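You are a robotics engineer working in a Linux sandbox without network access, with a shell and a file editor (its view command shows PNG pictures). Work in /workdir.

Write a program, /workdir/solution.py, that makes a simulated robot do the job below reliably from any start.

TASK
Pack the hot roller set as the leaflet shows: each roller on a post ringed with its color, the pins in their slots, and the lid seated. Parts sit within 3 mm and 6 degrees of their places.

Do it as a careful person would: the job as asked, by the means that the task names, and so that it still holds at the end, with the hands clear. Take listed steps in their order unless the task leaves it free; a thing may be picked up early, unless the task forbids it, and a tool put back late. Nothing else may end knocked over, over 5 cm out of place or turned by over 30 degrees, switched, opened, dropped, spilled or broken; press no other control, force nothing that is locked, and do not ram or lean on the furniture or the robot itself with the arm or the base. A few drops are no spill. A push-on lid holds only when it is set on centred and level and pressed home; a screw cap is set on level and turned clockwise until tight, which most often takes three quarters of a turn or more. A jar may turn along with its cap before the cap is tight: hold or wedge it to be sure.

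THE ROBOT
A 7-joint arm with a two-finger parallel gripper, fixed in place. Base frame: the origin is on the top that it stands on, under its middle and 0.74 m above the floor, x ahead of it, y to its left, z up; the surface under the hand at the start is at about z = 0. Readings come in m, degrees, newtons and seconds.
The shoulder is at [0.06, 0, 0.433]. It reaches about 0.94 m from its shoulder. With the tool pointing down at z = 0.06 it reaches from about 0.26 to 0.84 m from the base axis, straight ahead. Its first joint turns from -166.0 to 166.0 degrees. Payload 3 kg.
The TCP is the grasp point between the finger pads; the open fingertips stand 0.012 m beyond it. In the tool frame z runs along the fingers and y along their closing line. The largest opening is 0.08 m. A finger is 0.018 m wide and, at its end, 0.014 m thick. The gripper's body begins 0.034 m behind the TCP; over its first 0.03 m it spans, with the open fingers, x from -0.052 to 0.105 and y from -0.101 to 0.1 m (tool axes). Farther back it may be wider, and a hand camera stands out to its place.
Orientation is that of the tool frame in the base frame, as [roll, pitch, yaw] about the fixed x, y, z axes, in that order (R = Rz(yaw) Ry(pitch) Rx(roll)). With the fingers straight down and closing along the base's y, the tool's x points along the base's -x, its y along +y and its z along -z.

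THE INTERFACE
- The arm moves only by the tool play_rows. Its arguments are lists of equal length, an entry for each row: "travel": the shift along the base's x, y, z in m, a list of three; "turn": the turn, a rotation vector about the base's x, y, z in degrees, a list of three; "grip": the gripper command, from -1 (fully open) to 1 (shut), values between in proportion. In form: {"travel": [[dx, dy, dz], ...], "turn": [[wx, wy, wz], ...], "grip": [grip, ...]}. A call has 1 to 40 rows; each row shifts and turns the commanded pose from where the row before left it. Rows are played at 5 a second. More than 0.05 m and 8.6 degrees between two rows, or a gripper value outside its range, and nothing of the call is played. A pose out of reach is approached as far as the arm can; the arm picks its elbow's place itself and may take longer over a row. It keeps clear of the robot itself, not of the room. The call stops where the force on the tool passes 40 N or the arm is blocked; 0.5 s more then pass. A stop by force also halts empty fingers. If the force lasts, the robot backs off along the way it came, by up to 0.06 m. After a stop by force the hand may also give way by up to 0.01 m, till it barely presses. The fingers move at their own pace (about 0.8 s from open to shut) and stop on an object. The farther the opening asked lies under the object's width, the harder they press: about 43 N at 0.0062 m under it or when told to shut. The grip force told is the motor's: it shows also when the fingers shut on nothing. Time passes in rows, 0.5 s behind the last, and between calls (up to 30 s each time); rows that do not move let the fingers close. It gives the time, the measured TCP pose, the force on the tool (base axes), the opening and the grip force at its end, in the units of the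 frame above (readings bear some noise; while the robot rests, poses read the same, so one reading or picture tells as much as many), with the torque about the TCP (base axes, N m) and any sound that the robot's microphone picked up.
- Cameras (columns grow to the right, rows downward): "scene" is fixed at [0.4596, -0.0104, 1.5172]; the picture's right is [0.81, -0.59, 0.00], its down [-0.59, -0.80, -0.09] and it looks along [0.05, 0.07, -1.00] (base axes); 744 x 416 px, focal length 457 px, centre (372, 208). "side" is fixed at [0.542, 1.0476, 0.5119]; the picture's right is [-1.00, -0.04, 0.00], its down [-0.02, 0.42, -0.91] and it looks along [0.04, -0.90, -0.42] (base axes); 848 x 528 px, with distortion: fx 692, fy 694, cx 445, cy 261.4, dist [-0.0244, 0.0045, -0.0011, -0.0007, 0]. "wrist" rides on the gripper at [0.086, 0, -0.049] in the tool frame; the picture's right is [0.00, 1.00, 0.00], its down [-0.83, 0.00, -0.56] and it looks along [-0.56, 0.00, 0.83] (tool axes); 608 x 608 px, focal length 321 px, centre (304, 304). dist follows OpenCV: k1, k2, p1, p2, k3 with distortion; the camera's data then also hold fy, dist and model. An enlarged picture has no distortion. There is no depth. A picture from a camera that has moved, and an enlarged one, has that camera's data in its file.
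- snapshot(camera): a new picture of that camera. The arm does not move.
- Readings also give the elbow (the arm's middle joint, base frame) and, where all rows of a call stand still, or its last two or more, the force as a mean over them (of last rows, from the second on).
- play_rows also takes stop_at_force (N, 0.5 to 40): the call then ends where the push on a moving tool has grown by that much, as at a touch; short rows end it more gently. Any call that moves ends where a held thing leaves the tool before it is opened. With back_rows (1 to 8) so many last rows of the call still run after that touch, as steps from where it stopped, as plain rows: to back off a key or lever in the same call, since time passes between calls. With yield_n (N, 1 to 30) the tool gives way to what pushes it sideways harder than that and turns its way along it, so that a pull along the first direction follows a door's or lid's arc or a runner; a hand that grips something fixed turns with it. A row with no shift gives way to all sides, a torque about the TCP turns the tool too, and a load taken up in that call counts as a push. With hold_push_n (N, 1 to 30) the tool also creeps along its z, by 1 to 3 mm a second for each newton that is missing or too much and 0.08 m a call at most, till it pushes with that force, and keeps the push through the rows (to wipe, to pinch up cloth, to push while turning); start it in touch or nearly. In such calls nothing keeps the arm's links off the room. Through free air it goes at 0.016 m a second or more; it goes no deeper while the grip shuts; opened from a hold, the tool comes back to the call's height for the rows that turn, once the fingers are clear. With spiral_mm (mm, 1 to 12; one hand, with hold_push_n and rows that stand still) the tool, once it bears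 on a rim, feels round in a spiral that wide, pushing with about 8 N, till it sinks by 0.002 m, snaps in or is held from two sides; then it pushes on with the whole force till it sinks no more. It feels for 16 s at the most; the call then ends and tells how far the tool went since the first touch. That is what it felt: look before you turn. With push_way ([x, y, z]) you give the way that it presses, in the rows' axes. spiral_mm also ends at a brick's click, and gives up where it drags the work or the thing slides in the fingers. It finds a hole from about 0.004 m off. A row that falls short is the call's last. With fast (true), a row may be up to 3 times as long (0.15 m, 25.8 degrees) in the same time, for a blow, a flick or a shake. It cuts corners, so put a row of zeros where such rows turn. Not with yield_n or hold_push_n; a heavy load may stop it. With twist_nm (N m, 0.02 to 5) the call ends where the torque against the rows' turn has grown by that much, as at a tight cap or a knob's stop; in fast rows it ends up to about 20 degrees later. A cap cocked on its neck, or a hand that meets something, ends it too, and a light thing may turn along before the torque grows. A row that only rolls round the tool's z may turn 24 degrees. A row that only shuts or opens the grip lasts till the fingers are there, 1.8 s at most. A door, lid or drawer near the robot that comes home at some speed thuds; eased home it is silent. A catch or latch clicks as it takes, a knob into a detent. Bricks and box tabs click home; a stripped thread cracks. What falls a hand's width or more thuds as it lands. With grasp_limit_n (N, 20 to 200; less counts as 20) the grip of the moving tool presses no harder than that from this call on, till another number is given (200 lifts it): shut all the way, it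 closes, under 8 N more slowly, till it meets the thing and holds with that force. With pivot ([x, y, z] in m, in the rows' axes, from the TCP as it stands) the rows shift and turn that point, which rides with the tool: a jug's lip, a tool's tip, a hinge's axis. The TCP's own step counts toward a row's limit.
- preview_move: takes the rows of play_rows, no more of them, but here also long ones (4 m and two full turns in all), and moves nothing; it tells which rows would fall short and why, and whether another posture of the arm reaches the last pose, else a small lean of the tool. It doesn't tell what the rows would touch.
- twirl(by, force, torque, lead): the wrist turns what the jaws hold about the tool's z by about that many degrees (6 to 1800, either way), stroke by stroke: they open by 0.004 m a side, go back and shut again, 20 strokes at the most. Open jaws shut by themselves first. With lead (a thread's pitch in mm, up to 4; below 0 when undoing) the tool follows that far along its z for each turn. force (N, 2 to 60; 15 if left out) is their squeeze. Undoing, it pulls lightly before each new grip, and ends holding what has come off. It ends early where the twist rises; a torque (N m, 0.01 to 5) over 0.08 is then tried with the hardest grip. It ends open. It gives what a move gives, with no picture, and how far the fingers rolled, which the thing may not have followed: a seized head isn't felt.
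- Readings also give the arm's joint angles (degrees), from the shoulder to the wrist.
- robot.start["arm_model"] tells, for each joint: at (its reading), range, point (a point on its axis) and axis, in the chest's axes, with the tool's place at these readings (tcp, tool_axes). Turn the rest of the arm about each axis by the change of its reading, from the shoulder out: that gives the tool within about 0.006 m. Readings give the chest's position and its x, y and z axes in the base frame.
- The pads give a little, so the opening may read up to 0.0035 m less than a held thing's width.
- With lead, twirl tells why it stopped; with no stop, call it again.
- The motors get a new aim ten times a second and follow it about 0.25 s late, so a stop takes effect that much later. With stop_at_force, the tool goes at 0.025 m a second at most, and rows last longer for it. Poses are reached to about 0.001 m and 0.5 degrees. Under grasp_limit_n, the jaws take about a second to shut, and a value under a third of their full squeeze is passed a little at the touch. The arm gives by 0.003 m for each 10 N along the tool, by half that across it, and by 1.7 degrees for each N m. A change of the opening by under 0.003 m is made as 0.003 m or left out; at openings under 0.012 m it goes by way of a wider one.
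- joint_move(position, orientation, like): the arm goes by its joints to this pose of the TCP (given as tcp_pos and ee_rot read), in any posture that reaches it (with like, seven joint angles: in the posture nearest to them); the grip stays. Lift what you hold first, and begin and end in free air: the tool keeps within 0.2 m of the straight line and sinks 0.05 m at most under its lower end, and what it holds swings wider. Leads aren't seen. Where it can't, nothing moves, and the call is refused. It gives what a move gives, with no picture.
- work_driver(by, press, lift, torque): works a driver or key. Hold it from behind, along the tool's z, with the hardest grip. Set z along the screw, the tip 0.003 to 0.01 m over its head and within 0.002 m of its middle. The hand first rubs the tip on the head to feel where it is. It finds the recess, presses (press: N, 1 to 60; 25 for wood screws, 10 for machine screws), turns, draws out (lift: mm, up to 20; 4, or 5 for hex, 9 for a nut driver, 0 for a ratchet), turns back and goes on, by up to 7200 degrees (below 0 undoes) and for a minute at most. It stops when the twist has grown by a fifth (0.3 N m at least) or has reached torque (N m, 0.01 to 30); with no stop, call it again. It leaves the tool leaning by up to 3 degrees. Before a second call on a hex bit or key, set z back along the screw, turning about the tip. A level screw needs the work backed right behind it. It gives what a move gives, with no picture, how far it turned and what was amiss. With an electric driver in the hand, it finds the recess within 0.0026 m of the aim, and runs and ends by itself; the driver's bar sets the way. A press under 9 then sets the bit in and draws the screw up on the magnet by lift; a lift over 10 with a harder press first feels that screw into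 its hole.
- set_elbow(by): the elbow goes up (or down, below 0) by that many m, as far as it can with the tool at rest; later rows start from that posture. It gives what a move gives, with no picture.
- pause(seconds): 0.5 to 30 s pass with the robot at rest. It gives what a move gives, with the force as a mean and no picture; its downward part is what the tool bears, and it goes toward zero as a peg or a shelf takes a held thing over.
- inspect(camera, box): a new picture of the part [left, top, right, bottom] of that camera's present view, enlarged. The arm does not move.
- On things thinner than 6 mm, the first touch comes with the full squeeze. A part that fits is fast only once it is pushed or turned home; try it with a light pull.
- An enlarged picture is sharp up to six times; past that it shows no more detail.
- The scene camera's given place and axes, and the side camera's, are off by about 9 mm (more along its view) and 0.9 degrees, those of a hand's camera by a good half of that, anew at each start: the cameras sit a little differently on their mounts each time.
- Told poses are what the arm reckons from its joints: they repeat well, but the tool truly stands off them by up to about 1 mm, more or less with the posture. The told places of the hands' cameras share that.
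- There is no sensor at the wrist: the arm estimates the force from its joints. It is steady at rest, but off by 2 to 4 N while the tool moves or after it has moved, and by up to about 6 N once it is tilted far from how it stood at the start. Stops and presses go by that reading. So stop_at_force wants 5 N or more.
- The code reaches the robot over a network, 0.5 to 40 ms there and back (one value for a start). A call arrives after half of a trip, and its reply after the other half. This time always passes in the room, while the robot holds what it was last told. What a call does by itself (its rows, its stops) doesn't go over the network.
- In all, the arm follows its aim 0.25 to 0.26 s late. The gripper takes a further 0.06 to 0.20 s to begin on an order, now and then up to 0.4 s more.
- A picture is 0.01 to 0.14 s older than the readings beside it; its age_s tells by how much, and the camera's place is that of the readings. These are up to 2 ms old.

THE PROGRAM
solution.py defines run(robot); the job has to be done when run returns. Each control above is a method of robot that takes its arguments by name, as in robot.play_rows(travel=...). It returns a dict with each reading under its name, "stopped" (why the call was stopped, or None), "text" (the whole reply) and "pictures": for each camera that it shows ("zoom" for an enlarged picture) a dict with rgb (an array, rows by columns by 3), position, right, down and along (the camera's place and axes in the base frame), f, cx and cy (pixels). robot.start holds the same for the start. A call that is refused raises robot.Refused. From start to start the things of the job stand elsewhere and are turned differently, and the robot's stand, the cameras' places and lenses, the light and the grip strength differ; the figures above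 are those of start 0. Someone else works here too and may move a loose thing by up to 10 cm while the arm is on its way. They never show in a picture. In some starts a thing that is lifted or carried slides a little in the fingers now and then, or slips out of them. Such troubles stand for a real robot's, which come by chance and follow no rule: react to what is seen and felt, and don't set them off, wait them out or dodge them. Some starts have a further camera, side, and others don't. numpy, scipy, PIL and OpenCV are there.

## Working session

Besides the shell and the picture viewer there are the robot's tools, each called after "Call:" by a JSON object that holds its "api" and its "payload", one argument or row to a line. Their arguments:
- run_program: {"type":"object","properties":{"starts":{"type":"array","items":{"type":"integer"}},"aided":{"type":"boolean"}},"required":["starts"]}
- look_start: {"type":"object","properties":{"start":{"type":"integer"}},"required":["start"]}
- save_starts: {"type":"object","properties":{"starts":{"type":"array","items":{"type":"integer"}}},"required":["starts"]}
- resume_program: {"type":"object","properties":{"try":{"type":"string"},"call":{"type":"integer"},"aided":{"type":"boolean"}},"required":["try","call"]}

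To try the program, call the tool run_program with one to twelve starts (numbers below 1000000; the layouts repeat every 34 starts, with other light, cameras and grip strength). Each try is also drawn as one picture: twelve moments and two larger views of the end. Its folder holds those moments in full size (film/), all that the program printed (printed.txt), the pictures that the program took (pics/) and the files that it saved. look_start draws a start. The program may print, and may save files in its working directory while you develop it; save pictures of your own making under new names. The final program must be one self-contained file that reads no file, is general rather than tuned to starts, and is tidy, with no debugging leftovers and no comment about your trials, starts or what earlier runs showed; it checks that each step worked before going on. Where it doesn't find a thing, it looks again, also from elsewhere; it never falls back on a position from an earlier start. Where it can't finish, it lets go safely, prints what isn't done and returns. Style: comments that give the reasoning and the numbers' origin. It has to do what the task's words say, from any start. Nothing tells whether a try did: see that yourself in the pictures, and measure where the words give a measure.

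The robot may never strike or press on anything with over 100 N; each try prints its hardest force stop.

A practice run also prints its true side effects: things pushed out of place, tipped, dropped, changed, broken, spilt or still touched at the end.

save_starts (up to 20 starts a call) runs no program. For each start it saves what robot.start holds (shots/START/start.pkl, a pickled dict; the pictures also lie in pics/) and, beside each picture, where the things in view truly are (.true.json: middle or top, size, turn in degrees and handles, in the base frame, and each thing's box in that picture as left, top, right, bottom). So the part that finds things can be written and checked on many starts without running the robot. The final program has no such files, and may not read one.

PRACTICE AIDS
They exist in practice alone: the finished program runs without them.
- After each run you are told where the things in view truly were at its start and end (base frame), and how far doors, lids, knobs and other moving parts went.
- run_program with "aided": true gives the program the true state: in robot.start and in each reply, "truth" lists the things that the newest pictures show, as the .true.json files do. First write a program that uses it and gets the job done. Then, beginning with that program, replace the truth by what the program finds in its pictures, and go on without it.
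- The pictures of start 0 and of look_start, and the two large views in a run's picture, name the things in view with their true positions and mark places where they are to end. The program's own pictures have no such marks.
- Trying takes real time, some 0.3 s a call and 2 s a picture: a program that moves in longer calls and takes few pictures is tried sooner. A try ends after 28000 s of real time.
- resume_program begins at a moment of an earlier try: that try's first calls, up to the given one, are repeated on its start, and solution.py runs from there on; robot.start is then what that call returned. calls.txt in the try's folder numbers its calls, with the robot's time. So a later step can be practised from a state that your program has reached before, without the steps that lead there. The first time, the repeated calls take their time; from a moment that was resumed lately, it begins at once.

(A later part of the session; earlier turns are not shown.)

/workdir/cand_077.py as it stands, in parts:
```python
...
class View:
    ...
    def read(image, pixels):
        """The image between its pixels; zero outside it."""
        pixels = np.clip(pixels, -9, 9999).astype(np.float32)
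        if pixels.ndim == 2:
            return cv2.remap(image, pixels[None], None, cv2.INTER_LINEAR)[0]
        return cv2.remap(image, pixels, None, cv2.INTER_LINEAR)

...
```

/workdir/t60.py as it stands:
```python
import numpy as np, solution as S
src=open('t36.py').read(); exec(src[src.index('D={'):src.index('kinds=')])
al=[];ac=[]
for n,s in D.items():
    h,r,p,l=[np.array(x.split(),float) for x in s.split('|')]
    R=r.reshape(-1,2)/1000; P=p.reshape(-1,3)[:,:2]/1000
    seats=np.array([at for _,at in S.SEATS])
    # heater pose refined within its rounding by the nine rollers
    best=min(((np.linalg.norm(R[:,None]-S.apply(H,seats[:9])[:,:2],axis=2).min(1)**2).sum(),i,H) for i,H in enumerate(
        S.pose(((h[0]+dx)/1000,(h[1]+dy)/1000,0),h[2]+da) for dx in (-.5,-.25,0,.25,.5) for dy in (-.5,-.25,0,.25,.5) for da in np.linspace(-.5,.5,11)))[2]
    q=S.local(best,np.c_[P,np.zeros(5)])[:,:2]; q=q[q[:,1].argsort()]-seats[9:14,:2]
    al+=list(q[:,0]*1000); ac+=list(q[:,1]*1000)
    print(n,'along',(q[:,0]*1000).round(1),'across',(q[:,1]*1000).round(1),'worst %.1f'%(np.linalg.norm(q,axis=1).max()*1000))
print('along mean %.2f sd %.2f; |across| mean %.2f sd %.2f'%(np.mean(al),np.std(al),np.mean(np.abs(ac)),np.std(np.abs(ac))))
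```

Call:
{"api": "run_program", "payload": {
  "starts": [242,243,244,245,246,247,248,249,250,251,252,253]
}}

```text
start 242: the program ran to its end; ended at 577 s after 399 calls; force stops 0; side effects: none; picture: runs/077_start242/film.png
truly, at the start (base frame, m): roller heater middle [0.461, 0.064, 0.046], turned -132.0 degrees; jumbo roller middle [0.037, -0.18, 0.031], turned -43.0 degrees; jumbo roller middle [0.192, -0.188, 0.031], turned -65.0 degrees; jumbo roller middle [0.11, -0.267, 0.031], turned 111.0 degrees; jumbo roller middle [0.282, -0.271, 0.031], turned 177.0 degrees; large roller middle [0.575, -0.088, 0.031], turned -20.0 degrees; large roller middle [0.347, 0.222, 0.031], turned 165.0 degrees; large roller middle [0.263, -0.089, 0.031], turned -148.0 degrees; small roller middle [0.342, -0.315, 0.031], turned 57.0 degrees; small roller middle [0.621, -0.039, 0.031], turned -24.0 degrees; roller pin middle [0.59, 0.231, 0.035], turned -120.0 degrees; roller pin middle [0.616, 0.216, 0.035], turned -120.0 degrees; roller pin middle [0.643, 0.201, 0.035], turned -120.0 degrees; roller pin middle [0.666, 0.188, 0.035], turned -120.0 degrees; roller pin middle [0.692, 0.173, 0.035], turned -120.0 degrees; roller lid middle [0.786, 0.345, 0.051], turned -81.0 degrees
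truly, at the end (base frame, m): roller heater middle [0.461, 0.064, 0.046], turned -132.0 degrees; jumbo roller middle [0.558, 0.126, 0.077], turned 66.0 degrees; jumbo roller middle [0.448, 0.003, 0.077], turned -18.0 degrees; jumbo roller middle [0.522, 0.084, 0.077], turned -157.0 degrees; jumbo roller middle [0.484, 0.044, 0.077], turned -120.0 degrees; large roller middle [0.448, 0.103, 0.077], turned 58.0 degrees; large roller middle [0.511, 0.172, 0.077], turned -177.0 degrees; large roller middle [0.479, 0.138, 0.077], turned -84.0 degrees; small roller middle [0.391, 0.04, 0.077], turned 105.0 degrees; small roller middle [0.418, 0.07, 0.077], turned 9.0 degrees; roller pin middle [0.367, -0.003, 0.08], turned -133.0 degrees; roller pin middle [0.385, -0.019, 0.08], turned -132.0 degrees; roller pin middle [0.348, 0.013, 0.08], turned -132.0 degrees; roller pin middle [0.422, -0.053, 0.08], turned -132.0 degrees; roller pin middle [0.402, -0.035, 0.08], turned -132.0 degrees; roller lid middle [0.462, 0.065, 0.09], turned -132.0 degrees
Done: all rollers and pins are packed and the lid is seated.

start 243: the program ran to its end; ended at 591 s after 391 calls; force stops 0; side effects: none; picture: runs/077_start243/film.png
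truly, at the start (base frame, m): roller heater middle [0.451, -0.24, 0.046], turned 178.0 degrees; jumbo roller middle [-0.008, -0.31, 0.031], turned -31.0 degrees; jumbo roller middle [0.106, -0.385, 0.031], turned 7.0 degrees; jumbo roller middle [0.27, -0.386, 0.031], turned 153.0 degrees; jumbo roller middle [0.225, -0.288, 0.031], turned 132.0 degrees; large roller middle [0.373, -0.046, 0.031], turned 144.0 degrees; large roller middle [0.289, -0.102, 0.031], turned -144.0 degrees; large roller middle [0.466, -0.071, 0.031], turned 101.0 degrees; small roller middle [0.086, -0.268, 0.031], turned 8.0 degrees; small roller middle [0.167, -0.211, 0.031], turned -176.0 degrees; roller pin middle [0.673, -0.176, 0.035], turned -158.0 degrees; roller pin middle [0.684, -0.204, 0.035], turned -158.0 degrees; roller pin middle [0.695, -0.232, 0.035], turned -158.0 degrees; roller pin middle [0.705, -0.256, 0.035], turned -158.0 degrees; roller pin middle [0.717, -0.284, 0.035], turned -158.0 degrees; roller lid middle [0.889, -0.155, 0.051], turned 75.0 degrees
truly, at the end (base frame, m): roller heater middle [0.451, -0.24, 0.046], turned 178.0 degrees; jumbo roller middle [0.395, -0.269, 0.077], turned 28.0 degrees; jumbo roller middle [0.45, -0.271, 0.077], turned 49.0 degrees; jumbo roller middle [0.56, -0.275, 0.077], turned -165.0 degrees; jumbo roller middle [0.505, -0.273, 0.077], turned 160.0 degrees; large roller middle [0.566, -0.208, 0.077], turned 157.0 degrees; large roller middle [0.519, -0.207, 0.077], turned -130.0 degrees; large roller middle [0.472, -0.205, 0.077], turned 98.0 degrees; small roller middle [0.388, -0.203, 0.077], turned 37.0 degrees; small roller middle [0.429, -0.204, 0.077], turned -150.0 degrees; roller pin middle [0.34, -0.186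, 0.08], turned 178.0 degrees; roller pin middle [0.339, -0.21, 0.08], turned 178.0 degrees; roller pin middle [0.337, -0.259, 0.08], turned 178.0 degrees; roller pin middle [0.337, -0.283, 0.08], turned 178.0 degrees; roller pin middle [0.339, -0.235, 0.08], turned 178.0 degrees; roller lid middle [0.452, -0.239, 0.09], turned -2.0 degrees
Done: all rollers and pins are packed and the lid is seated.

start 244: the program ran to its end; ended at 847 s after 586 calls; force stops 2, the hardest at 59 N; side effects: none; picture: runs/077_start244/film.png
truly, at the start (base frame, m): roller heater middle [0.138, 0.317, 0.046], turned 177.0 degrees; jumbo roller middle [0.317, 0.015, 0.031], turned 82.0 degrees; jumbo roller middle [0.372, 0.1, 0.031], turned -146.0 degrees; jumbo roller middle [0.495, 0.054, 0.031], turned 14.0 degrees; jumbo roller middle [0.189, 0.165, 0.031], turned -27.0 degrees; large roller middle [0.568, -0.004, 0.031], turned -118.0 degrees; large roller middle [0.482, -0.18, 0.031], turned -93.0 degrees; large roller middle [0.257, -0.093, 0.031], turned 47.0 degrees; small roller middle [0.442, 0.225, 0.031], turned -124.0 degrees; small roller middle [0.368, 0.337, 0.031], turned 128.0 degrees; roller pin middle [0.107, 0.493, 0.035], turned -112.0 degrees; roller pin middle [0.135, 0.482, 0.035], turned -112.0 degrees; roller pin middle [0.163, 0.471, 0.035], turned -112.0 degrees; roller pin middle [0.187, 0.461, 0.035], turned -112.0 degrees; roller pin middle [0.215, 0.45, 0.035], turned -112.0 degrees; roller lid middle [0.401, 0.747, 0.051], turned -92.0 degrees
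truly, at the end (base frame, m): roller heater middle [0.138, 0.317, 0.046], turned 177.0 degrees; jumbo roller middle [0.384, -0.002, 0.031], turned 83.0 degrees; jumbo roller middle [0.136, 0.284, 0.077], turned -29.0 degrees; jumbo roller middle [0.5, 0.051, 0.031], turned 15.0 degrees; jumbo roller middle [0.081, 0.288, 0.077], turned 120.0 degrees; large roller middle [0.568, -0.004, 0.031], turned -118.0 degrees; large roller middle [0.482, -0.18, 0.031], turned -93.0 degrees; large roller middle [0.257, -0.093, 0.031], turned 47.0 degrees; small roller middle [0.442, 0.225, 0.031], turned -124.0 degrees; small roller middle [0.368, 0.337, 0.031], turned 128.0 degrees; roller pin middle [0.107, 0.493, 0.035], turned -112.0 degrees; roller pin middle [0.135, 0.482, 0.035], turned -112.0 degrees; roller pin middle [0.163, 0.471, 0.035], turned -112.0 degrees; roller pin middle [0.187, 0.461, 0.035], turned -112.0 degrees; roller pin middle [0.215, 0.45, 0.035], turned -112.0 degrees; roller lid middle [0.401, 0.747, 0.051], turned -92.0 degrees
Setback: the fingers did not get hold of the jumbo roller.
Setback: the fingers did not get hold of the jumbo roller.
Setback: the fingers did not get hold of the jumbo roller.
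Setback: the fingers did not get hold of the jumbo roller.
Setback: no grip leaves room for the jumbo roller.
Setback: the fingers did not get hold of the jumbo roller.
Setback: no grip leaves room for the jumbo roller.
Setback: the fingers did not get hold of the jumbo roller.
Setback: the fingers did not get hold of the jumbo roller.
Setback: the fingers did not get hold of the jumbo roller.
Setback: the fingers did not get hold of the jumbo roller.
Setback: the fingers did not get hold of the jumbo roller.
Setback: the fingers did not get hold of the jumbo roller.
Not done; still to be packed: 2 x jumbo roller, 3 x large roller, 2 x small roller, 5 x pin, 1 x lid.

start 245: the program ran to its end; ended at 559 s after 379 calls; force stops 0; side effects: none; picture: runs/077_start245/film.png
truly, at the start (base frame, m): roller heater middle [0.382, 0.033, 0.046], turned 38.0 degrees; jumbo roller middle [0.174, -0.198, 0.031], turned 171.0 degrees; jumbo roller middle [0.184, -0.074, 0.031], turned 19.0 degrees; jumbo roller middle [0.248, -0.172, 0.031], turned -37.0 degrees; jumbo roller middle [0.108, -0.37, 0.031], turned 111.0 degrees; large roller middle [0.224, -0.249, 0.031], turned -108.0 degrees; large roller middle [0.278, -0.279, 0.031], turned -35.0 degrees; large roller middle [0.341, -0.238, 0.031], turned 11.0 degrees; small roller middle [0.328, -0.45, 0.031], turned -143.0 degrees; small roller middle [0.301, -0.385, 0.031], turned -33.0 degrees; roller pin middle [0.513, 0.194, 0.035], turned -133.0 degrees; roller pin middle [0.536, 0.174, 0.035], turned -133.0 degrees; roller pin middle [0.558, 0.154, 0.035], turned -133.0 degrees; roller pin middle [0.577, 0.136, 0.035], turned -133.0 degrees; roller pin middle [0.599, 0.115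, 0.035], turned -133.0 degrees; roller lid middle [0.722, 0.258, 0.051], turned -6.0 degrees
truly, at the end (base frame, m): roller heater middle [0.382, 0.033, 0.046], turned 38.0 degrees; jumbo roller middle [0.32, 0.024, 0.077], turned -151.0 degrees; jumbo roller middle [0.406, 0.092, 0.077], turned 56.0 degrees; jumbo roller middle [0.363, 0.058, 0.077], turned 30.0 degrees; jumbo roller middle [0.276, -0.008, 0.077], turned -167.0 degrees; large roller middle [0.387, -0.007, 0.077], turned -25.0 degrees; large roller middle [0.313, -0.064, 0.077], turned 2.0 degrees; large roller middle [0.35, -0.035, 0.077], turned 93.0 degrees; small roller middle [0.455, 0.045, 0.077], turned -92.0 degrees; small roller middle [0.422, 0.019, 0.077], turned 37.0 degrees; roller pin middle [0.485, 0.084, 0.08], turned -142.0 degrees; roller pin middle [0.471, 0.103, 0.08], turned -142.0 degrees; roller pin middle [0.442, 0.14, 0.08], turned -142.0 degrees; roller pin middle [0.457, 0.121, 0.08], turned -143.0 degrees; roller pin middle [0.501, 0.064, 0.08], turned -143.0 degrees; roller lid middle [0.382, 0.033, 0.09], turned 37.0 degrees
Done: all rollers and pins are packed and the lid is seated.

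start 246: the program ran to its end; ended at 583 s after 391 calls; force stops 0; side effects: none; picture: runs/077_start246/film.png
truly, at the start (base frame, m): roller heater middle [0.412, 0.001, 0.046], turned -144.0 degrees; jumbo roller middle [0.36, -0.262, 0.031], turned -97.0 degrees; jumbo roller middle [0.317, -0.349, 0.031], turned -79.0 degrees; jumbo roller middle [0.205, -0.414, 0.031], turned 27.0 degrees; jumbo roller middle [0.257, 0.094, 0.031], turned 64.0 degrees; large roller middle [0.199, -0.133, 0.031], turned 9.0 degrees; large roller middle [0.126, -0.36, 0.031], turned -35.0 degrees; large roller middle [0.457, -0.162, 0.031], turned -61.0 degrees; small roller middle [0.259, -0.22, 0.031], turned -65.0 degrees; small roller middle [0.156, -0.213, 0.031], turned 27.0 degrees; roller pin middle [0.509, 0.214, 0.035], turned -128.0 degrees; roller pin middle [0.533, 0.195, 0.035], turned -128.0 degrees; roller pin middle [0.556, 0.177, 0.035], turned -128.0 degrees; roller pin middle [0.578, 0.16, 0.035], turned -128.0 degrees; roller pin middle [0.601, 0.142, 0.035], turned -128.0 degrees; roller lid middle [0.781, 0.277, 0.051], turned 133.0 degrees
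truly, at the end (base frame, m): roller heater middle [0.412, 0.001, 0.046], turned -144.0 degrees; jumbo roller middle [0.387, -0.058, 0.077], turned -76.0 degrees; jumbo roller middle [0.431, -0.025, 0.077], turned -27.0 degrees; jumbo roller middle [0.52, 0.039, 0.077], turned 93.0 degrees; jumbo roller middle [0.475, 0.007, 0.077], turned 33.0 degrees; large roller middle [0.484, 0.096, 0.077], turned 90.0 degrees; large roller middle [0.446, 0.068, 0.077], turned 91.0 degrees; large roller middle [0.408, 0.04, 0.077], turned -10.0 degrees; small roller middle [0.339, -0.009, 0.077], turned -30.0 degrees; small roller middle [0.372, 0.015, 0.077], turned 93.0 degrees; roller pin middle [0.292, -0.026, 0.08], turned -144.0 degrees; roller pin middle [0.322, -0.067, 0.08], turned -144.0 degrees; roller pin middle [0.35, -0.106, 0.08], turned -144.0 degrees; roller pin middle [0.335, -0.086, 0.08], turned -144.0 degrees; roller pin middle [0.307, -0.048, 0.08], turned -144.0 degrees; roller lid middle [0.413, 0.0, 0.09], turned -144.0 degrees
Done: all rollers and pins are packed and the lid is seated.

start 247: the program ran to its end; ended at 707 s after 429 calls; force stops 0; side effects: none; picture: runs/077_start247/film.png
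truly, at the start (base frame, m): roller heater middle [0.379, 0.023, 0.046], turned -51.0 degrees; jumbo roller middle [0.774, -0.263, 0.031], turned -73.0 degrees; jumbo roller middle [0.726, -0.049, 0.031], turned -106.0 degrees; jumbo roller middle [0.733, -0.162, 0.031], turned 174.0 degrees; jumbo roller middle [0.505, -0.171, 0.031], turned 131.0 degrees; large roller middle [0.573, -0.133, 0.031], turned 170.0 degrees; large roller middle [0.543, -0.385, 0.031], turned 78.0 degrees; large roller middle [0.527, 0.115, 0.031], turned -138.0 degrees; small roller middle [0.574, 0.038, 0.031], turned -6.0 degrees; small roller middle [0.458, 0.152, 0.031], turned -11.0 degrees; roller pin middle [0.223, 0.219, 0.035], turned -30.0 degrees; roller pin middle [0.238, 0.245, 0.035], turned -30.0 degrees; roller pin middle [0.253, 0.271, 0.035], turned -30.0 degrees; roller pin middle [0.266, 0.294, 0.035], turned -30.0 degrees; roller pin middle [0.281, 0.32, 0.035], turned -30.0 degrees; roller lid middle [0.078, 0.424, 0.051], turned 141.0 degrees
truly, at the end (base frame, m): roller heater middle [0.379, 0.023, 0.046], turned -51.0 degrees; jumbo roller middle [0.403, 0.044, 0.077], turned -34.0 degrees; jumbo roller middle [0.369, 0.086, 0.077], turned -127.0 degrees; jumbo roller middle [0.438, 0.0, 0.077], turned 168.0 degrees; jumbo roller middle [0.334, 0.129, 0.077], turned -144.0 degrees; large roller middle [0.339, 0.016, 0.077], turned 149.0 degrees; large roller middle [0.279, 0.089, 0.077], turned -125.0 degrees; large roller middle [0.309, 0.053, 0.077], turned 172.0 degrees; small roller middle [0.367, -0.018, 0.077], turned -59.0 degrees; small roller middle [0.392, -0.05, 0.077], turned 149.0 degrees; roller pin middle [0.433, -0.079, 0.08], turned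 129.0 degrees; roller pin middle [0.468, -0.05, 0.08], turned 129.0 degrees; roller pin middle [0.415, -0.094, 0.08], turned 129.0 degrees; roller pin middle [0.449, -0.065, 0.08], turned 129.0 degrees; roller pin middle [0.487, -0.035, 0.08], turned 129.0 degrees; roller lid middle [0.378, 0.023, 0.09], turned -51.0 degrees
Setback: the large roller slipped out of the fingers.
Done: all rollers and pins are packed and the lid is seated.

start 248: the program ran to its end; ended at 604 s after 384 calls; force stops 0; side effects: none; picture: runs/077_start248/film.png
truly, at the start (base frame, m): roller heater middle [0.217, 0.521, 0.046], turned 179.0 degrees; jumbo roller middle [0.198, 0.195, 0.031], turned 4.0 degrees; jumbo roller middle [0.313, 0.148, 0.031], turned 95.0 degrees; jumbo roller middle [0.301, 0.278, 0.031], turned -108.0 degrees; jumbo roller middle [0.225, -0.031, 0.031], turned 67.0 degrees; large roller middle [0.056, 0.356, 0.031], turned 13.0 degrees; large roller middle [0.292, 0.207, 0.031], turned 62.0 degrees; large roller middle [0.355, 0.07, 0.031], turned 101.0 degrees; small roller middle [0.385, 0.351, 0.031], turned 87.0 degrees; small roller middle [0.427, -0.025, 0.031], turned -154.0 degrees; roller pin middle [0.11, 0.668, 0.035], turned -82.0 degrees; roller pin middle [0.14, 0.672, 0.035], turned -82.0 degrees; roller pin middle [0.169, 0.676, 0.035], turned -82.0 degrees; roller pin middle [0.196, 0.68, 0.035], turned -82.0 degrees; roller pin middle [0.226, 0.684, 0.035], turned -82.0 degrees; roller lid middle [0.221, 0.836, 0.051], turned -3.0 degrees
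truly, at the end (base frame, m): roller heater middle [0.216, 0.521, 0.046], turned 179.0 degrees; jumbo roller middle [0.161, 0.49, 0.077], turned 78.0 degrees; jumbo roller middle [0.326, 0.487, 0.077], turned 80.0 degrees; jumbo roller middle [0.216, 0.489, 0.077], turned -49.0 degrees; jumbo roller middle [0.271, 0.488, 0.077], turned 6.0 degrees; large roller middle [0.33, 0.554, 0.077], turned -62.0 degrees; large roller middle [0.284, 0.555, 0.077], turned 61.0 degrees; large roller middle [0.236, 0.556, 0.077], turned 102.0 degrees; small roller middle [0.152, 0.556, 0.077], turned 176.0 degrees; small roller middle [0.193, 0.556, 0.077], turned -18.0 degrees; roller pin middle [0.104, 0.571, 0.08], turned -1.0 degrees; roller pin middle [0.103, 0.523, 0.08], turned -1.0 degrees; roller pin middle [0.103, 0.499, 0.08], turned -1.0 degrees; roller pin middle [0.103, 0.475, 0.08], turned -1.0 degrees; roller pin middle [0.104, 0.547, 0.08], turned -1.0 degrees; roller lid middle [0.217, 0.52, 0.09], turned -1.0 degrees
Done: all rollers and pins are packed and the lid is seated.

start 249: the program ran to its end; ended at 652 s after 428 calls; force stops 0; side effects: none; picture: runs/077_start249/film.png
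truly, at the start (base frame, m): roller heater middle [0.178, -0.348, 0.046], turned -162.0 degrees; jumbo roller middle [0.285, -0.784, 0.031], turned 73.0 degrees; jumbo roller middle [0.392, -0.65, 0.031], turned -79.0 degrees; jumbo roller middle [0.502, -0.661, 0.031], turned -131.0 degrees; jumbo roller middle [0.176, -0.652, 0.031], turned 176.0 degrees; large roller middle [0.171, -0.514, 0.031], turned 130.0 degrees; large roller middle [0.292, -0.524, 0.031], turned -97.0 degrees; large roller middle [0.454, -0.366, 0.031], turned 127.0 degrees; small roller middle [0.451, -0.46, 0.031], turned -41.0 degrees; small roller middle [0.349, -0.529, 0.031], turned -38.0 degrees; roller pin middle [0.168, -0.13, 0.035], turned -92.0 degrees; roller pin middle [0.198, -0.131, 0.035], turned -92.0 degrees; roller pin middle [0.228, -0.131, 0.035], turned -92.0 degrees; roller pin middle [0.255, -0.132, 0.035], turned -92.0 degrees; roller pin middle [0.285, -0.133, 0.035], turned -92.0 degrees; roller lid middle [0.38, 0.111, 0.051], turned -49.0 degrees
truly, at the end (base frame, m): roller heater middle [0.178, -0.347, 0.046], turned -162.0 degrees; jumbo roller middle [0.24, -0.361, 0.077], turned 91.0 degrees; jumbo roller middle [0.293, -0.344, 0.077], turned -61.0 degrees; jumbo roller middle [0.136, -0.395, 0.077], turned -175.0 degrees; jumbo roller middle [0.189, -0.378, 0.077], turned -151.0 degrees; large roller middle [0.232, -0.293, 0.077], turned 132.0 degrees; large roller middle [0.187, -0.308, 0.077], turned -18.0 degrees; large roller middle [0.276, -0.279, 0.077], turned -155.0 degrees; small roller middle [0.145, -0.321, 0.077], turned -24.0 degrees; small roller middle [0.106, -0.334, 0.077], turned -4.0 degrees; roller pin middle [0.079, -0.406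, 0.08], turned 18.0 degrees; roller pin middle [0.064, -0.36, 0.08], turned 18.0 degrees; roller pin middle [0.071, -0.381, 0.08], turned 18.0 degrees; roller pin middle [0.055, -0.335, 0.08], turned 18.0 degrees; roller pin middle [0.086, -0.428, 0.08], turned 18.0 degrees; roller lid middle [0.179, -0.347, 0.09], turned 18.0 degrees
Setback: the fingers did not get hold of the pin.
Done: all rollers and pins are packed and the lid is seated.

start 250: the program ran to its end; ended at 556 s after 386 calls; force stops 0; side effects: none; picture: runs/077_start250/film.png
truly, at the start (base frame, m): roller heater middle [0.397, -0.333, 0.046], turned -95.0 degrees; jumbo roller middle [0.32, -0.781, 0.031], turned 27.0 degrees; jumbo roller middle [0.389, -0.659, 0.031], turned -46.0 degrees; jumbo roller middle [0.512, -0.537, 0.031], turned 31.0 degrees; jumbo roller middle [0.134, -0.757, 0.031], turned 157.0 degrees; large roller middle [0.223, -0.349, 0.031], turned -133.0 degrees; large roller middle [0.133, -0.608, 0.031], turned -54.0 degrees; large roller middle [0.23, -0.456, 0.031], turned -179.0 degrees; small roller middle [0.157, -0.442, 0.031], turned -70.0 degrees; small roller middle [0.479, -0.672, 0.031], turned 12.0 degrees; roller pin middle [0.147, -0.206, 0.035], turned -83.0 degrees; roller pin middle [0.177, -0.202, 0.035], turned -83.0 degrees; roller pin middle [0.207, -0.198, 0.035], turned -83.0 degrees; roller pin middle [0.233, -0.195, 0.035], turned -83.0 degrees; roller pin middle [0.263, -0.191, 0.035], turned -83.0 degrees; roller lid middle [0.328, 0.085, 0.051], turned -25.0 degrees
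truly, at the end (base frame, m): roller heater middle [0.397, -0.333, 0.046], turned -95.0 degrees; jumbo roller middle [0.438, -0.227, 0.077], turned 68.0 degrees; jumbo roller middle [0.434, -0.281, 0.077], turned -51.0 degrees; jumbo roller middle [0.424, -0.391, 0.077], turned -4.0 degrees; jumbo roller middle [0.429, -0.336, 0.077], turned 168.0 degrees; large roller middle [0.371, -0.216, 0.077], turned -122.0 degrees; large roller middle [0.368, -0.263, 0.077], turned -59.0 degrees; large roller middle [0.364, -0.31, 0.077], turned 160.0 degrees; small roller middle [0.36, -0.354, 0.077], turned -75.0 degrees; small roller middle [0.357, -0.395, 0.077], turned 8.0 degrees; roller pin middle [0.409, -0.448, 0.08], turned -95.0 degrees; roller pin middle [0.386, -0.446, 0.08], turned -95.0 degrees; roller pin middle [0.361, -0.444, 0.08], turned -95.0 degrees; roller pin middle [0.433, -0.45, 0.08], turned -95.0 degrees; roller pin middle [0.34, -0.442, 0.08], turned -95.0 degrees; roller lid middle [0.397, -0.333, 0.09], turned -95.0 degrees
Done: all rollers and pins are packed and the lid is seated.

start 251: the program ran to its end; ended at 628 s after 386 calls; force stops 0; side effects: none; picture: runs/077_start251/film.png
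truly, at the start (base frame, m): roller heater middle [0.156, 0.446, 0.046], turned -5.0 degrees; jumbo roller middle [0.403, 0.16, 0.031], turned 74.0 degrees; jumbo roller middle [0.398, -0.074, 0.031], turned 29.0 degrees; jumbo roller middle [0.381, 0.347, 0.031], turned 86.0 degrees; jumbo roller middle [0.297, -0.108, 0.031], turned -34.0 degrees; large roller middle [0.465, 0.147, 0.031], turned 160.0 degrees; large roller middle [0.419, 0.265, 0.031], turned 130.0 degrees; large roller middle [0.139, 0.25, 0.031], turned -159.0 degrees; small roller middle [0.226, 0.154, 0.031], turned 177.0 degrees; small roller middle [0.31, 0.277, 0.031], turned 13.0 degrees; roller pin middle [0.084, 0.593, 0.035], turned -89.0 degrees; roller pin middle [0.114, 0.593, 0.035], turned -89.0 degrees; roller pin middle [0.144, 0.594, 0.035], turned -89.0 degrees; roller pin middle [0.171, 0.595, 0.035], turned -89.0 degrees; roller pin middle [0.201, 0.595, 0.035], turned -89.0 degrees; roller lid middle [0.175, 0.781, 0.051], turned 11.0 degrees
truly, at the end (base frame, m): roller heater middle [0.156, 0.446, 0.046], turned -5.0 degrees; jumbo roller middle [0.104, 0.483, 0.077], turned 159.0 degrees; jumbo roller middle [0.158, 0.478, 0.077], turned 145.0 degrees; jumbo roller middle [0.214, 0.472, 0.077], turned 155.0 degrees; jumbo roller middle [0.049, 0.488, 0.077], turned 81.0 degrees; large roller middle [0.086, 0.417, 0.077], turned 139.0 degrees; large roller middle [0.132, 0.413, 0.077], turned 127.0 degrees; large roller middle [0.039, 0.421, 0.077], turned -119.0 degrees; small roller middle [0.217, 0.405, 0.077], turned -83.0 degrees; small roller middle [0.177, 0.408, 0.077], turned 83.0 degrees; roller pin middle [0.264, 0.389, 0.08], turned -5.0 degrees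; roller pin middle [0.268, 0.434, 0.08], turned -5.0 degrees; roller pin middle [0.27, 0.461, 0.08], turned 175.0 degrees; roller pin middle [0.272, 0.482, 0.08], turned 175.0 degrees; roller pin middle [0.266, 0.413, 0.08], turned 175.0 degrees; roller lid middle [0.155, 0.446, 0.09], turned 175.0 degrees
Done: all rollers and pins are packed and the lid is seated.

start 252: the program ran to its end; ended at 633 s after 417 calls; force stops 0; side effects: none; picture: runs/077_start252/film.png
truly, at the start (base frame, m): roller heater middle [0.317, 0.146, 0.046], turned -10.0 degrees; jumbo roller middle [0.28, -0.1, 0.031], turned 106.0 degrees; jumbo roller middle [0.211, -0.358, 0.031], turned -108.0 degrees; jumbo roller middle [0.354, -0.215, 0.031], turned -86.0 degrees; jumbo roller middle [0.388, -0.324, 0.031], turned -130.0 degrees; large roller middle [0.213, -0.006, 0.031], turned -110.0 degrees; large roller middle [0.189, -0.18, 0.031], turned 164.0 degrees; large roller middle [0.247, -0.172, 0.031], turned -16.0 degrees; small roller middle [0.336, -0.088, 0.031], turned 106.0 degrees; small roller middle [0.416, -0.124, 0.031], turned 125.0 degrees; roller pin middle [0.233, 0.322, 0.035], turned -102.0 degrees; roller pin middle [0.262, 0.316, 0.035], turned -102.0 degrees; roller pin middle [0.292, 0.31, 0.035], turned -102.0 degrees; roller pin middle [0.318, 0.305, 0.035], turned -102.0 degrees; roller pin middle [0.347, 0.299, 0.035], turned -102.0 degrees; roller lid middle [0.325, 0.535, 0.051], turned -105.0 degrees
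truly, at the end (base frame, m): roller heater middle [0.317, 0.146, 0.046], turned -10.0 degrees; jumbo roller middle [0.377, 0.167, 0.077], turned 156.0 degrees; jumbo roller middle [0.268, 0.186, 0.077], turned -29.0 degrees; jumbo roller middle [0.214, 0.195, 0.077], turned 10.0 degrees; jumbo roller middle [0.323, 0.177, 0.077], turned -65.0 degrees; large roller middle [0.292, 0.115, 0.077], turned -149.0 degrees; large roller middle [0.199, 0.13, 0.077], turned -133.0 degrees; large roller middle [0.246, 0.122, 0.077], turned 34.0 degrees; small roller middle [0.375, 0.1, 0.077], turned 65.0 degrees; small roller middle [0.335, 0.107, 0.077], turned 132.0 degrees; roller pin middle [0.433, 0.149, 0.08], turned 170.0 degrees; roller pin middle [0.436, 0.173, 0.08], turned 170.0 degrees; roller pin middle [0.428, 0.125, 0.08], turned 170.0 degrees; roller pin middle [0.425, 0.102, 0.08], turned 170.0 degrees; roller pin middle [0.421, 0.078, 0.08], turned 170.0 degrees; roller lid middle [0.318, 0.145, 0.09], turned 170.0 degrees
Done: all rollers and pins are packed and the lid is seated.

start 253: the program ran to its end; ended at 790 s after 537 calls; force stops 0; side effects: none; picture: runs/077_start253/film.png
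truly, at the start (base frame, m): roller heater middle [0.344, 0.378, 0.046], turned -85.0 degrees; jumbo roller middle [0.322, -0.138, 0.031], turned 23.0 degrees; jumbo roller middle [0.095, 0.252, 0.031], turned -66.0 degrees; jumbo roller middle [0.486, 0.049, 0.031], turned 56.0 degrees; jumbo roller middle [0.252, -0.004, 0.031], turned 102.0 degrees; large roller middle [0.408, 0.006, 0.031], turned 139.0 degrees; large roller middle [0.398, 0.136, 0.031], turned -133.0 degrees; large roller middle [0.203, 0.187, 0.031], turned -114.0 degrees; small roller middle [0.248, 0.099, 0.031], turned 165.0 degrees; small roller middle [0.327, 0.031, 0.031], turned -115.0 degrees; roller pin middle [0.276, 0.633, 0.035], turned -77.0 degrees; roller pin middle [0.305, 0.64, 0.035], turned -77.0 degrees; roller pin middle [0.334, 0.646, 0.035], turned -77.0 degrees; roller pin middle [0.361, 0.652, 0.035], turned -77.0 degrees; roller pin middle [0.39, 0.659, 0.035], turned -77.0 degrees; roller lid middle [0.206, 0.836, 0.051], turned 152.0 degrees
truly, at the end (base frame, m): roller heater middle [0.344, 0.378, 0.046], turned -85.0 degrees; jumbo roller middle [0.367, 0.491, 0.077], turned 118.0 degrees; jumbo roller middle [0.38, 0.326, 0.077], turned -91.0 degrees; jumbo roller middle [0.376, 0.381, 0.077], turned 91.0 degrees; jumbo roller middle [0.371, 0.435, 0.077], turned 115.0 degrees; large roller middle [0.307, 0.395, 0.077], turned -126.0 degrees; large roller middle [0.3, 0.489, 0.077], turned -53.0 degrees; large roller middle [0.303, 0.442, 0.077], turned -19.0 degrees; small roller middle [0.314, 0.31, 0.077], turned -176.0 degrees; small roller middle [0.311, 0.352, 0.077], turned -65.0 degrees; roller pin middle [0.4, 0.269, 0.08], turned -85.0 degrees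; roller pin middle [0.377, 0.267, 0.08], turned -85.0 degrees; roller pin middle [0.354, 0.266, 0.08], turned -85.0 degrees; roller pin middle [0.304, 0.261, 0.08], turned -85.0 degrees; roller pin middle [0.328, 0.263, 0.08], turned -85.0 degrees; roller lid middle [0.343, 0.379, 0.09], turned 95.0 degrees
Setback: the jumbo roller slipped out of the fingers.
Setback: there is no free way for the arm.
Done: all rollers and pins are packed and the lid is seated.
```

```bash
cd /workdir
cp t36.py t36_064.py && python3 - <<'E'
s=open('t36.py').read()
D='''D={242:"461 64 -132|558 126 448 3 522 84 484 44 448 103 511 172 479 138 391 40 418 70|367 -3 -133 385 -19 -132 348 13 -132 422 -53 -132 402 -35 -132|462 65 -132",
243:"451 -240 178|395 -269 450 -271 560 -275 505 -273 566 -208 519 -207 472 -205 388 -203 429 -204|340 -186 178 339 -210 178 337 -259 178 337 -283 178 339 -235 178|452 -239 -2",
245:"382 33 38|320 24 406 92 363 58 276 -8 387 -7 313 -64 350 -35 455 45 422 19|485 84 -142 471 103 -142 442 140 -142 457 121 -143 501 64 -143|382 33 37",
246:"412 1 -144|387 -58 431 -25 520 39 475 7 484 96 446 68 408 40 339 -9 372 15|292 -26 -144 322 -67 -144 350 -106 -144 335 -86 -144 307 -48 -144|413 0 -144",
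247:"379 23 -51|403 44 369 86 438 0 334 129 339 16 279 89 309 53 367 -18 392 -50|433 -79 129 468 -50 129 415 -94 129 449 -65 129 487 -35 129|378 23 -51",
248:"216 521 179|161 490 326 487 216 489 271 488 330 554 284 555 236 556 152 556 193 556|104 571 -1 103 523 -1 103 499 -1 103 475 -1 104 547 -1|217 520 -1",
249:"178 -347 -162|240 -361 293 -344 136 -395 189 -378 232 -293 187 -308 276 -279 145 -321 106 -334|79 -406 18 64 -360 18 71 -381 18 55 -335 18 86 -428 18|179 -347 18",
250:"397 -333 -95|438 -227 434 -281 424 -391 429 -336 371 -216 368 -263 364 -310 360 -354 357 -395|409 -448 -95 386 -446 -95 361 -444 -95 433 -450 -95 340 -442 -95|397 -333 -95",
251:"156 446 -5|104 483 158 478 214 472 49 488 86 417 132 413 39 421 217 405 177 408|264 389 -5 268 434 -5 270 461 175 272 482 175 266 413 175|155 446 175",
252:"317 146 -10|377 167 268 186 214 195 323 177 292 115 199 130 246 122 375 100 335 107|433 149 170 436 173 170 428 125 170 425 102 170 421 78 170|318 145 170",
253:"344 378 -85|367 491 380 326 376 381 371 435 307 395 300 489 303 442 314 310 311 352|400 269 -85 377 267 -85 354 266 -85 304 261 -85 328 263 -85|343 379 95"}
'''
open('t36.py','w').write(s[:s.index('D={')]+D+s[s.index('kinds='):])
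E
python3 t36.py; python3 t60.py; grep -n -i "force\|stop" runs/077_start244/calls.txt | head; sed -n 60,130p runs/077_start244/calls.txt | tr '\n' ';'
```

```text
242 seats used 15 worst mm: rollers 1.8 pins 2.5 lid 1.4 turn 1.0
243 seats used 15 worst mm: rollers 1.5 pins 2.8 lid 1.4 turn 0.0
245 seats used 15 worst mm: rollers 1.5 pins 1.9 lid 0.0 turn 1.0
246 seats used 15 worst mm: rollers 1.3 pins 2.6 lid 1.4 turn 0.0
247 seats used 15 worst mm: rollers 1.5 pins 2.0 lid 1.0 turn 0.0
248 seats used 15 worst mm: rollers 1.3 pins 1.2 lid 1.4 turn 0.0
249 seats used 15 worst mm: rollers 1.6 pins 2.3 lid 1.0 turn 0.0
250 seats used 15 worst mm: rollers 0.9 pins 2.6 lid 0.0 turn 0.0
251 seats used 15 worst mm: rollers 1.4 pins 2.0 lid 1.0 turn 0.0
252 seats used 15 worst mm: rollers 1.5 pins 2.5 lid 1.4 turn 0.0
253 seats used 15 worst mm: rollers 1.2 pins 1.5 lid 1.4 turn 0.0
242 along [ 0.1 -0.6 -0.8 -0.2 -0.2] across [-1.5 -0.7 -0.6 -1.3  1.6] worst 1.6
243 along [-0.4 -0.1 -0.9  0.3 -0.4] across [-2.  -2.  -1.  -0.9 -0.9] worst 2.0
245 along [-0.1 -0.6 -0.1 -0.3 -0.6] across [0.3 2.  1.6 0.4 0.6] worst 2.0
246 along [-0.3  0.5 -0.5  0.2 -0.2] across [-1.2  1.4  1.6  0.6  1.6] worst 1.7
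247 along [ 0.4  0.2 -0.6 -0.2  0.2] across [ 2.2  1.6 -1.1 -0.9 -0.7] worst 2.2
248 along [-0.4 -0.7  0.  -0.3 -0.6] across [-0.9 -0.9 -0.9 -0.9 -0.9] worst 1.1
249 along [ 0.3 -0.6 -0.8 -0.8 -0.7] across [-1.6  0.9 -0.9  1.3  0.4] worst 1.6
250 along [0.1 0.4 0.3 0.3 0.3] across [ 0.3 -2.6 -1.5 -2.4 -2.3] worst 2.6
251 along [-0.2 -0.4 -0.4 -0.9 -0.8] across [ 1.5  1.6 -1.3  1.8 -1.1] worst 2.0
252 along [ 0.3  0.2 -0.6  0.3 -0.8] across [-1.2 -0.9 -1.7 -1.2 -1. ] worst 1.8
253 along [ 0.3  0.3 -0.5  0.3  0.2] across [-1.2 -1.2  1.   0.  -0.9] worst 1.3
along mean -0.19 sd 0.42; |across| mean 1.21 sd 0.54
60 72.5 s play_rows;61 72.5 s preview_move;62 78.2 s play_rows;63 78.2 s snapshot;64 79.2 s play_rows;65 80.2 s play_rows;66 86.1 s play_rows;67 87.5 s play_rows;68 89.4 s play_rows;69 90.3 s play_rows;70 90.3 s preview_move;71 96.0 s play_rows;72 96.0 s snapshot;73 97.0 s play_rows;74 101.8 s play_rows;75 102.5 s play_rows;76 103.9 s play_rows;77 105.2 s play_rows;78 106.5 s play_rows;79 106.6 s snapshot;80 106.7 s preview_move;81 110.2 s play_rows;82 110.3 s snapshot;83 115.3 s preview_move;84 115.3 s preview_move;85 116.6 s play_rows;86 116.7 s preview_move;87 121.2 s play_rows;88 121.2 s snapshot;89 121.3 s preview_move;90 123.6 s play_rows;91 123.6 s snapshot;92 123.9 s preview_move;93 128.0 s play_rows;94 128.0 s snapshot;95 128.1 s preview_move;96 131.7 s play_rows;97 131.7 s snapshot;98 131.8 s preview_move;99 135.2 s play_rows;100 135.2 s snapshot;101 135.4 s preview_move;102 138.9 s play_rows;103 138.9 s snapshot;104 144.7 s preview_move;105 145.4 s play_rows;106 145.4 s preview_move;107 152.1 s play_rows;108 152.2 s snapshot;109 153.2 s play_rows;110 154.1 s play_rows;111 159.8 s play_rows;112 160.7 s play_rows;113 161.6 s play_rows;114 163.7 s play_rows;115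 164.6 s play_rows;116 165.5 s play_rows;117 167.6 s play_rows;118 168.5 s play_rows;119 171.0 s play_rows;120 171.0 s preview_move;121 172.9 s play_rows;122 172.9 s snapshot;123 173.2 s preview_move;124 176.7 s play_rows;125 176.7 s snapshot;126 176.8 s preview_move;127 180.3 s play_rows;128 180.4 s snapshot;129 180.6 s preview_move;130 184.1 s play_rows;
```

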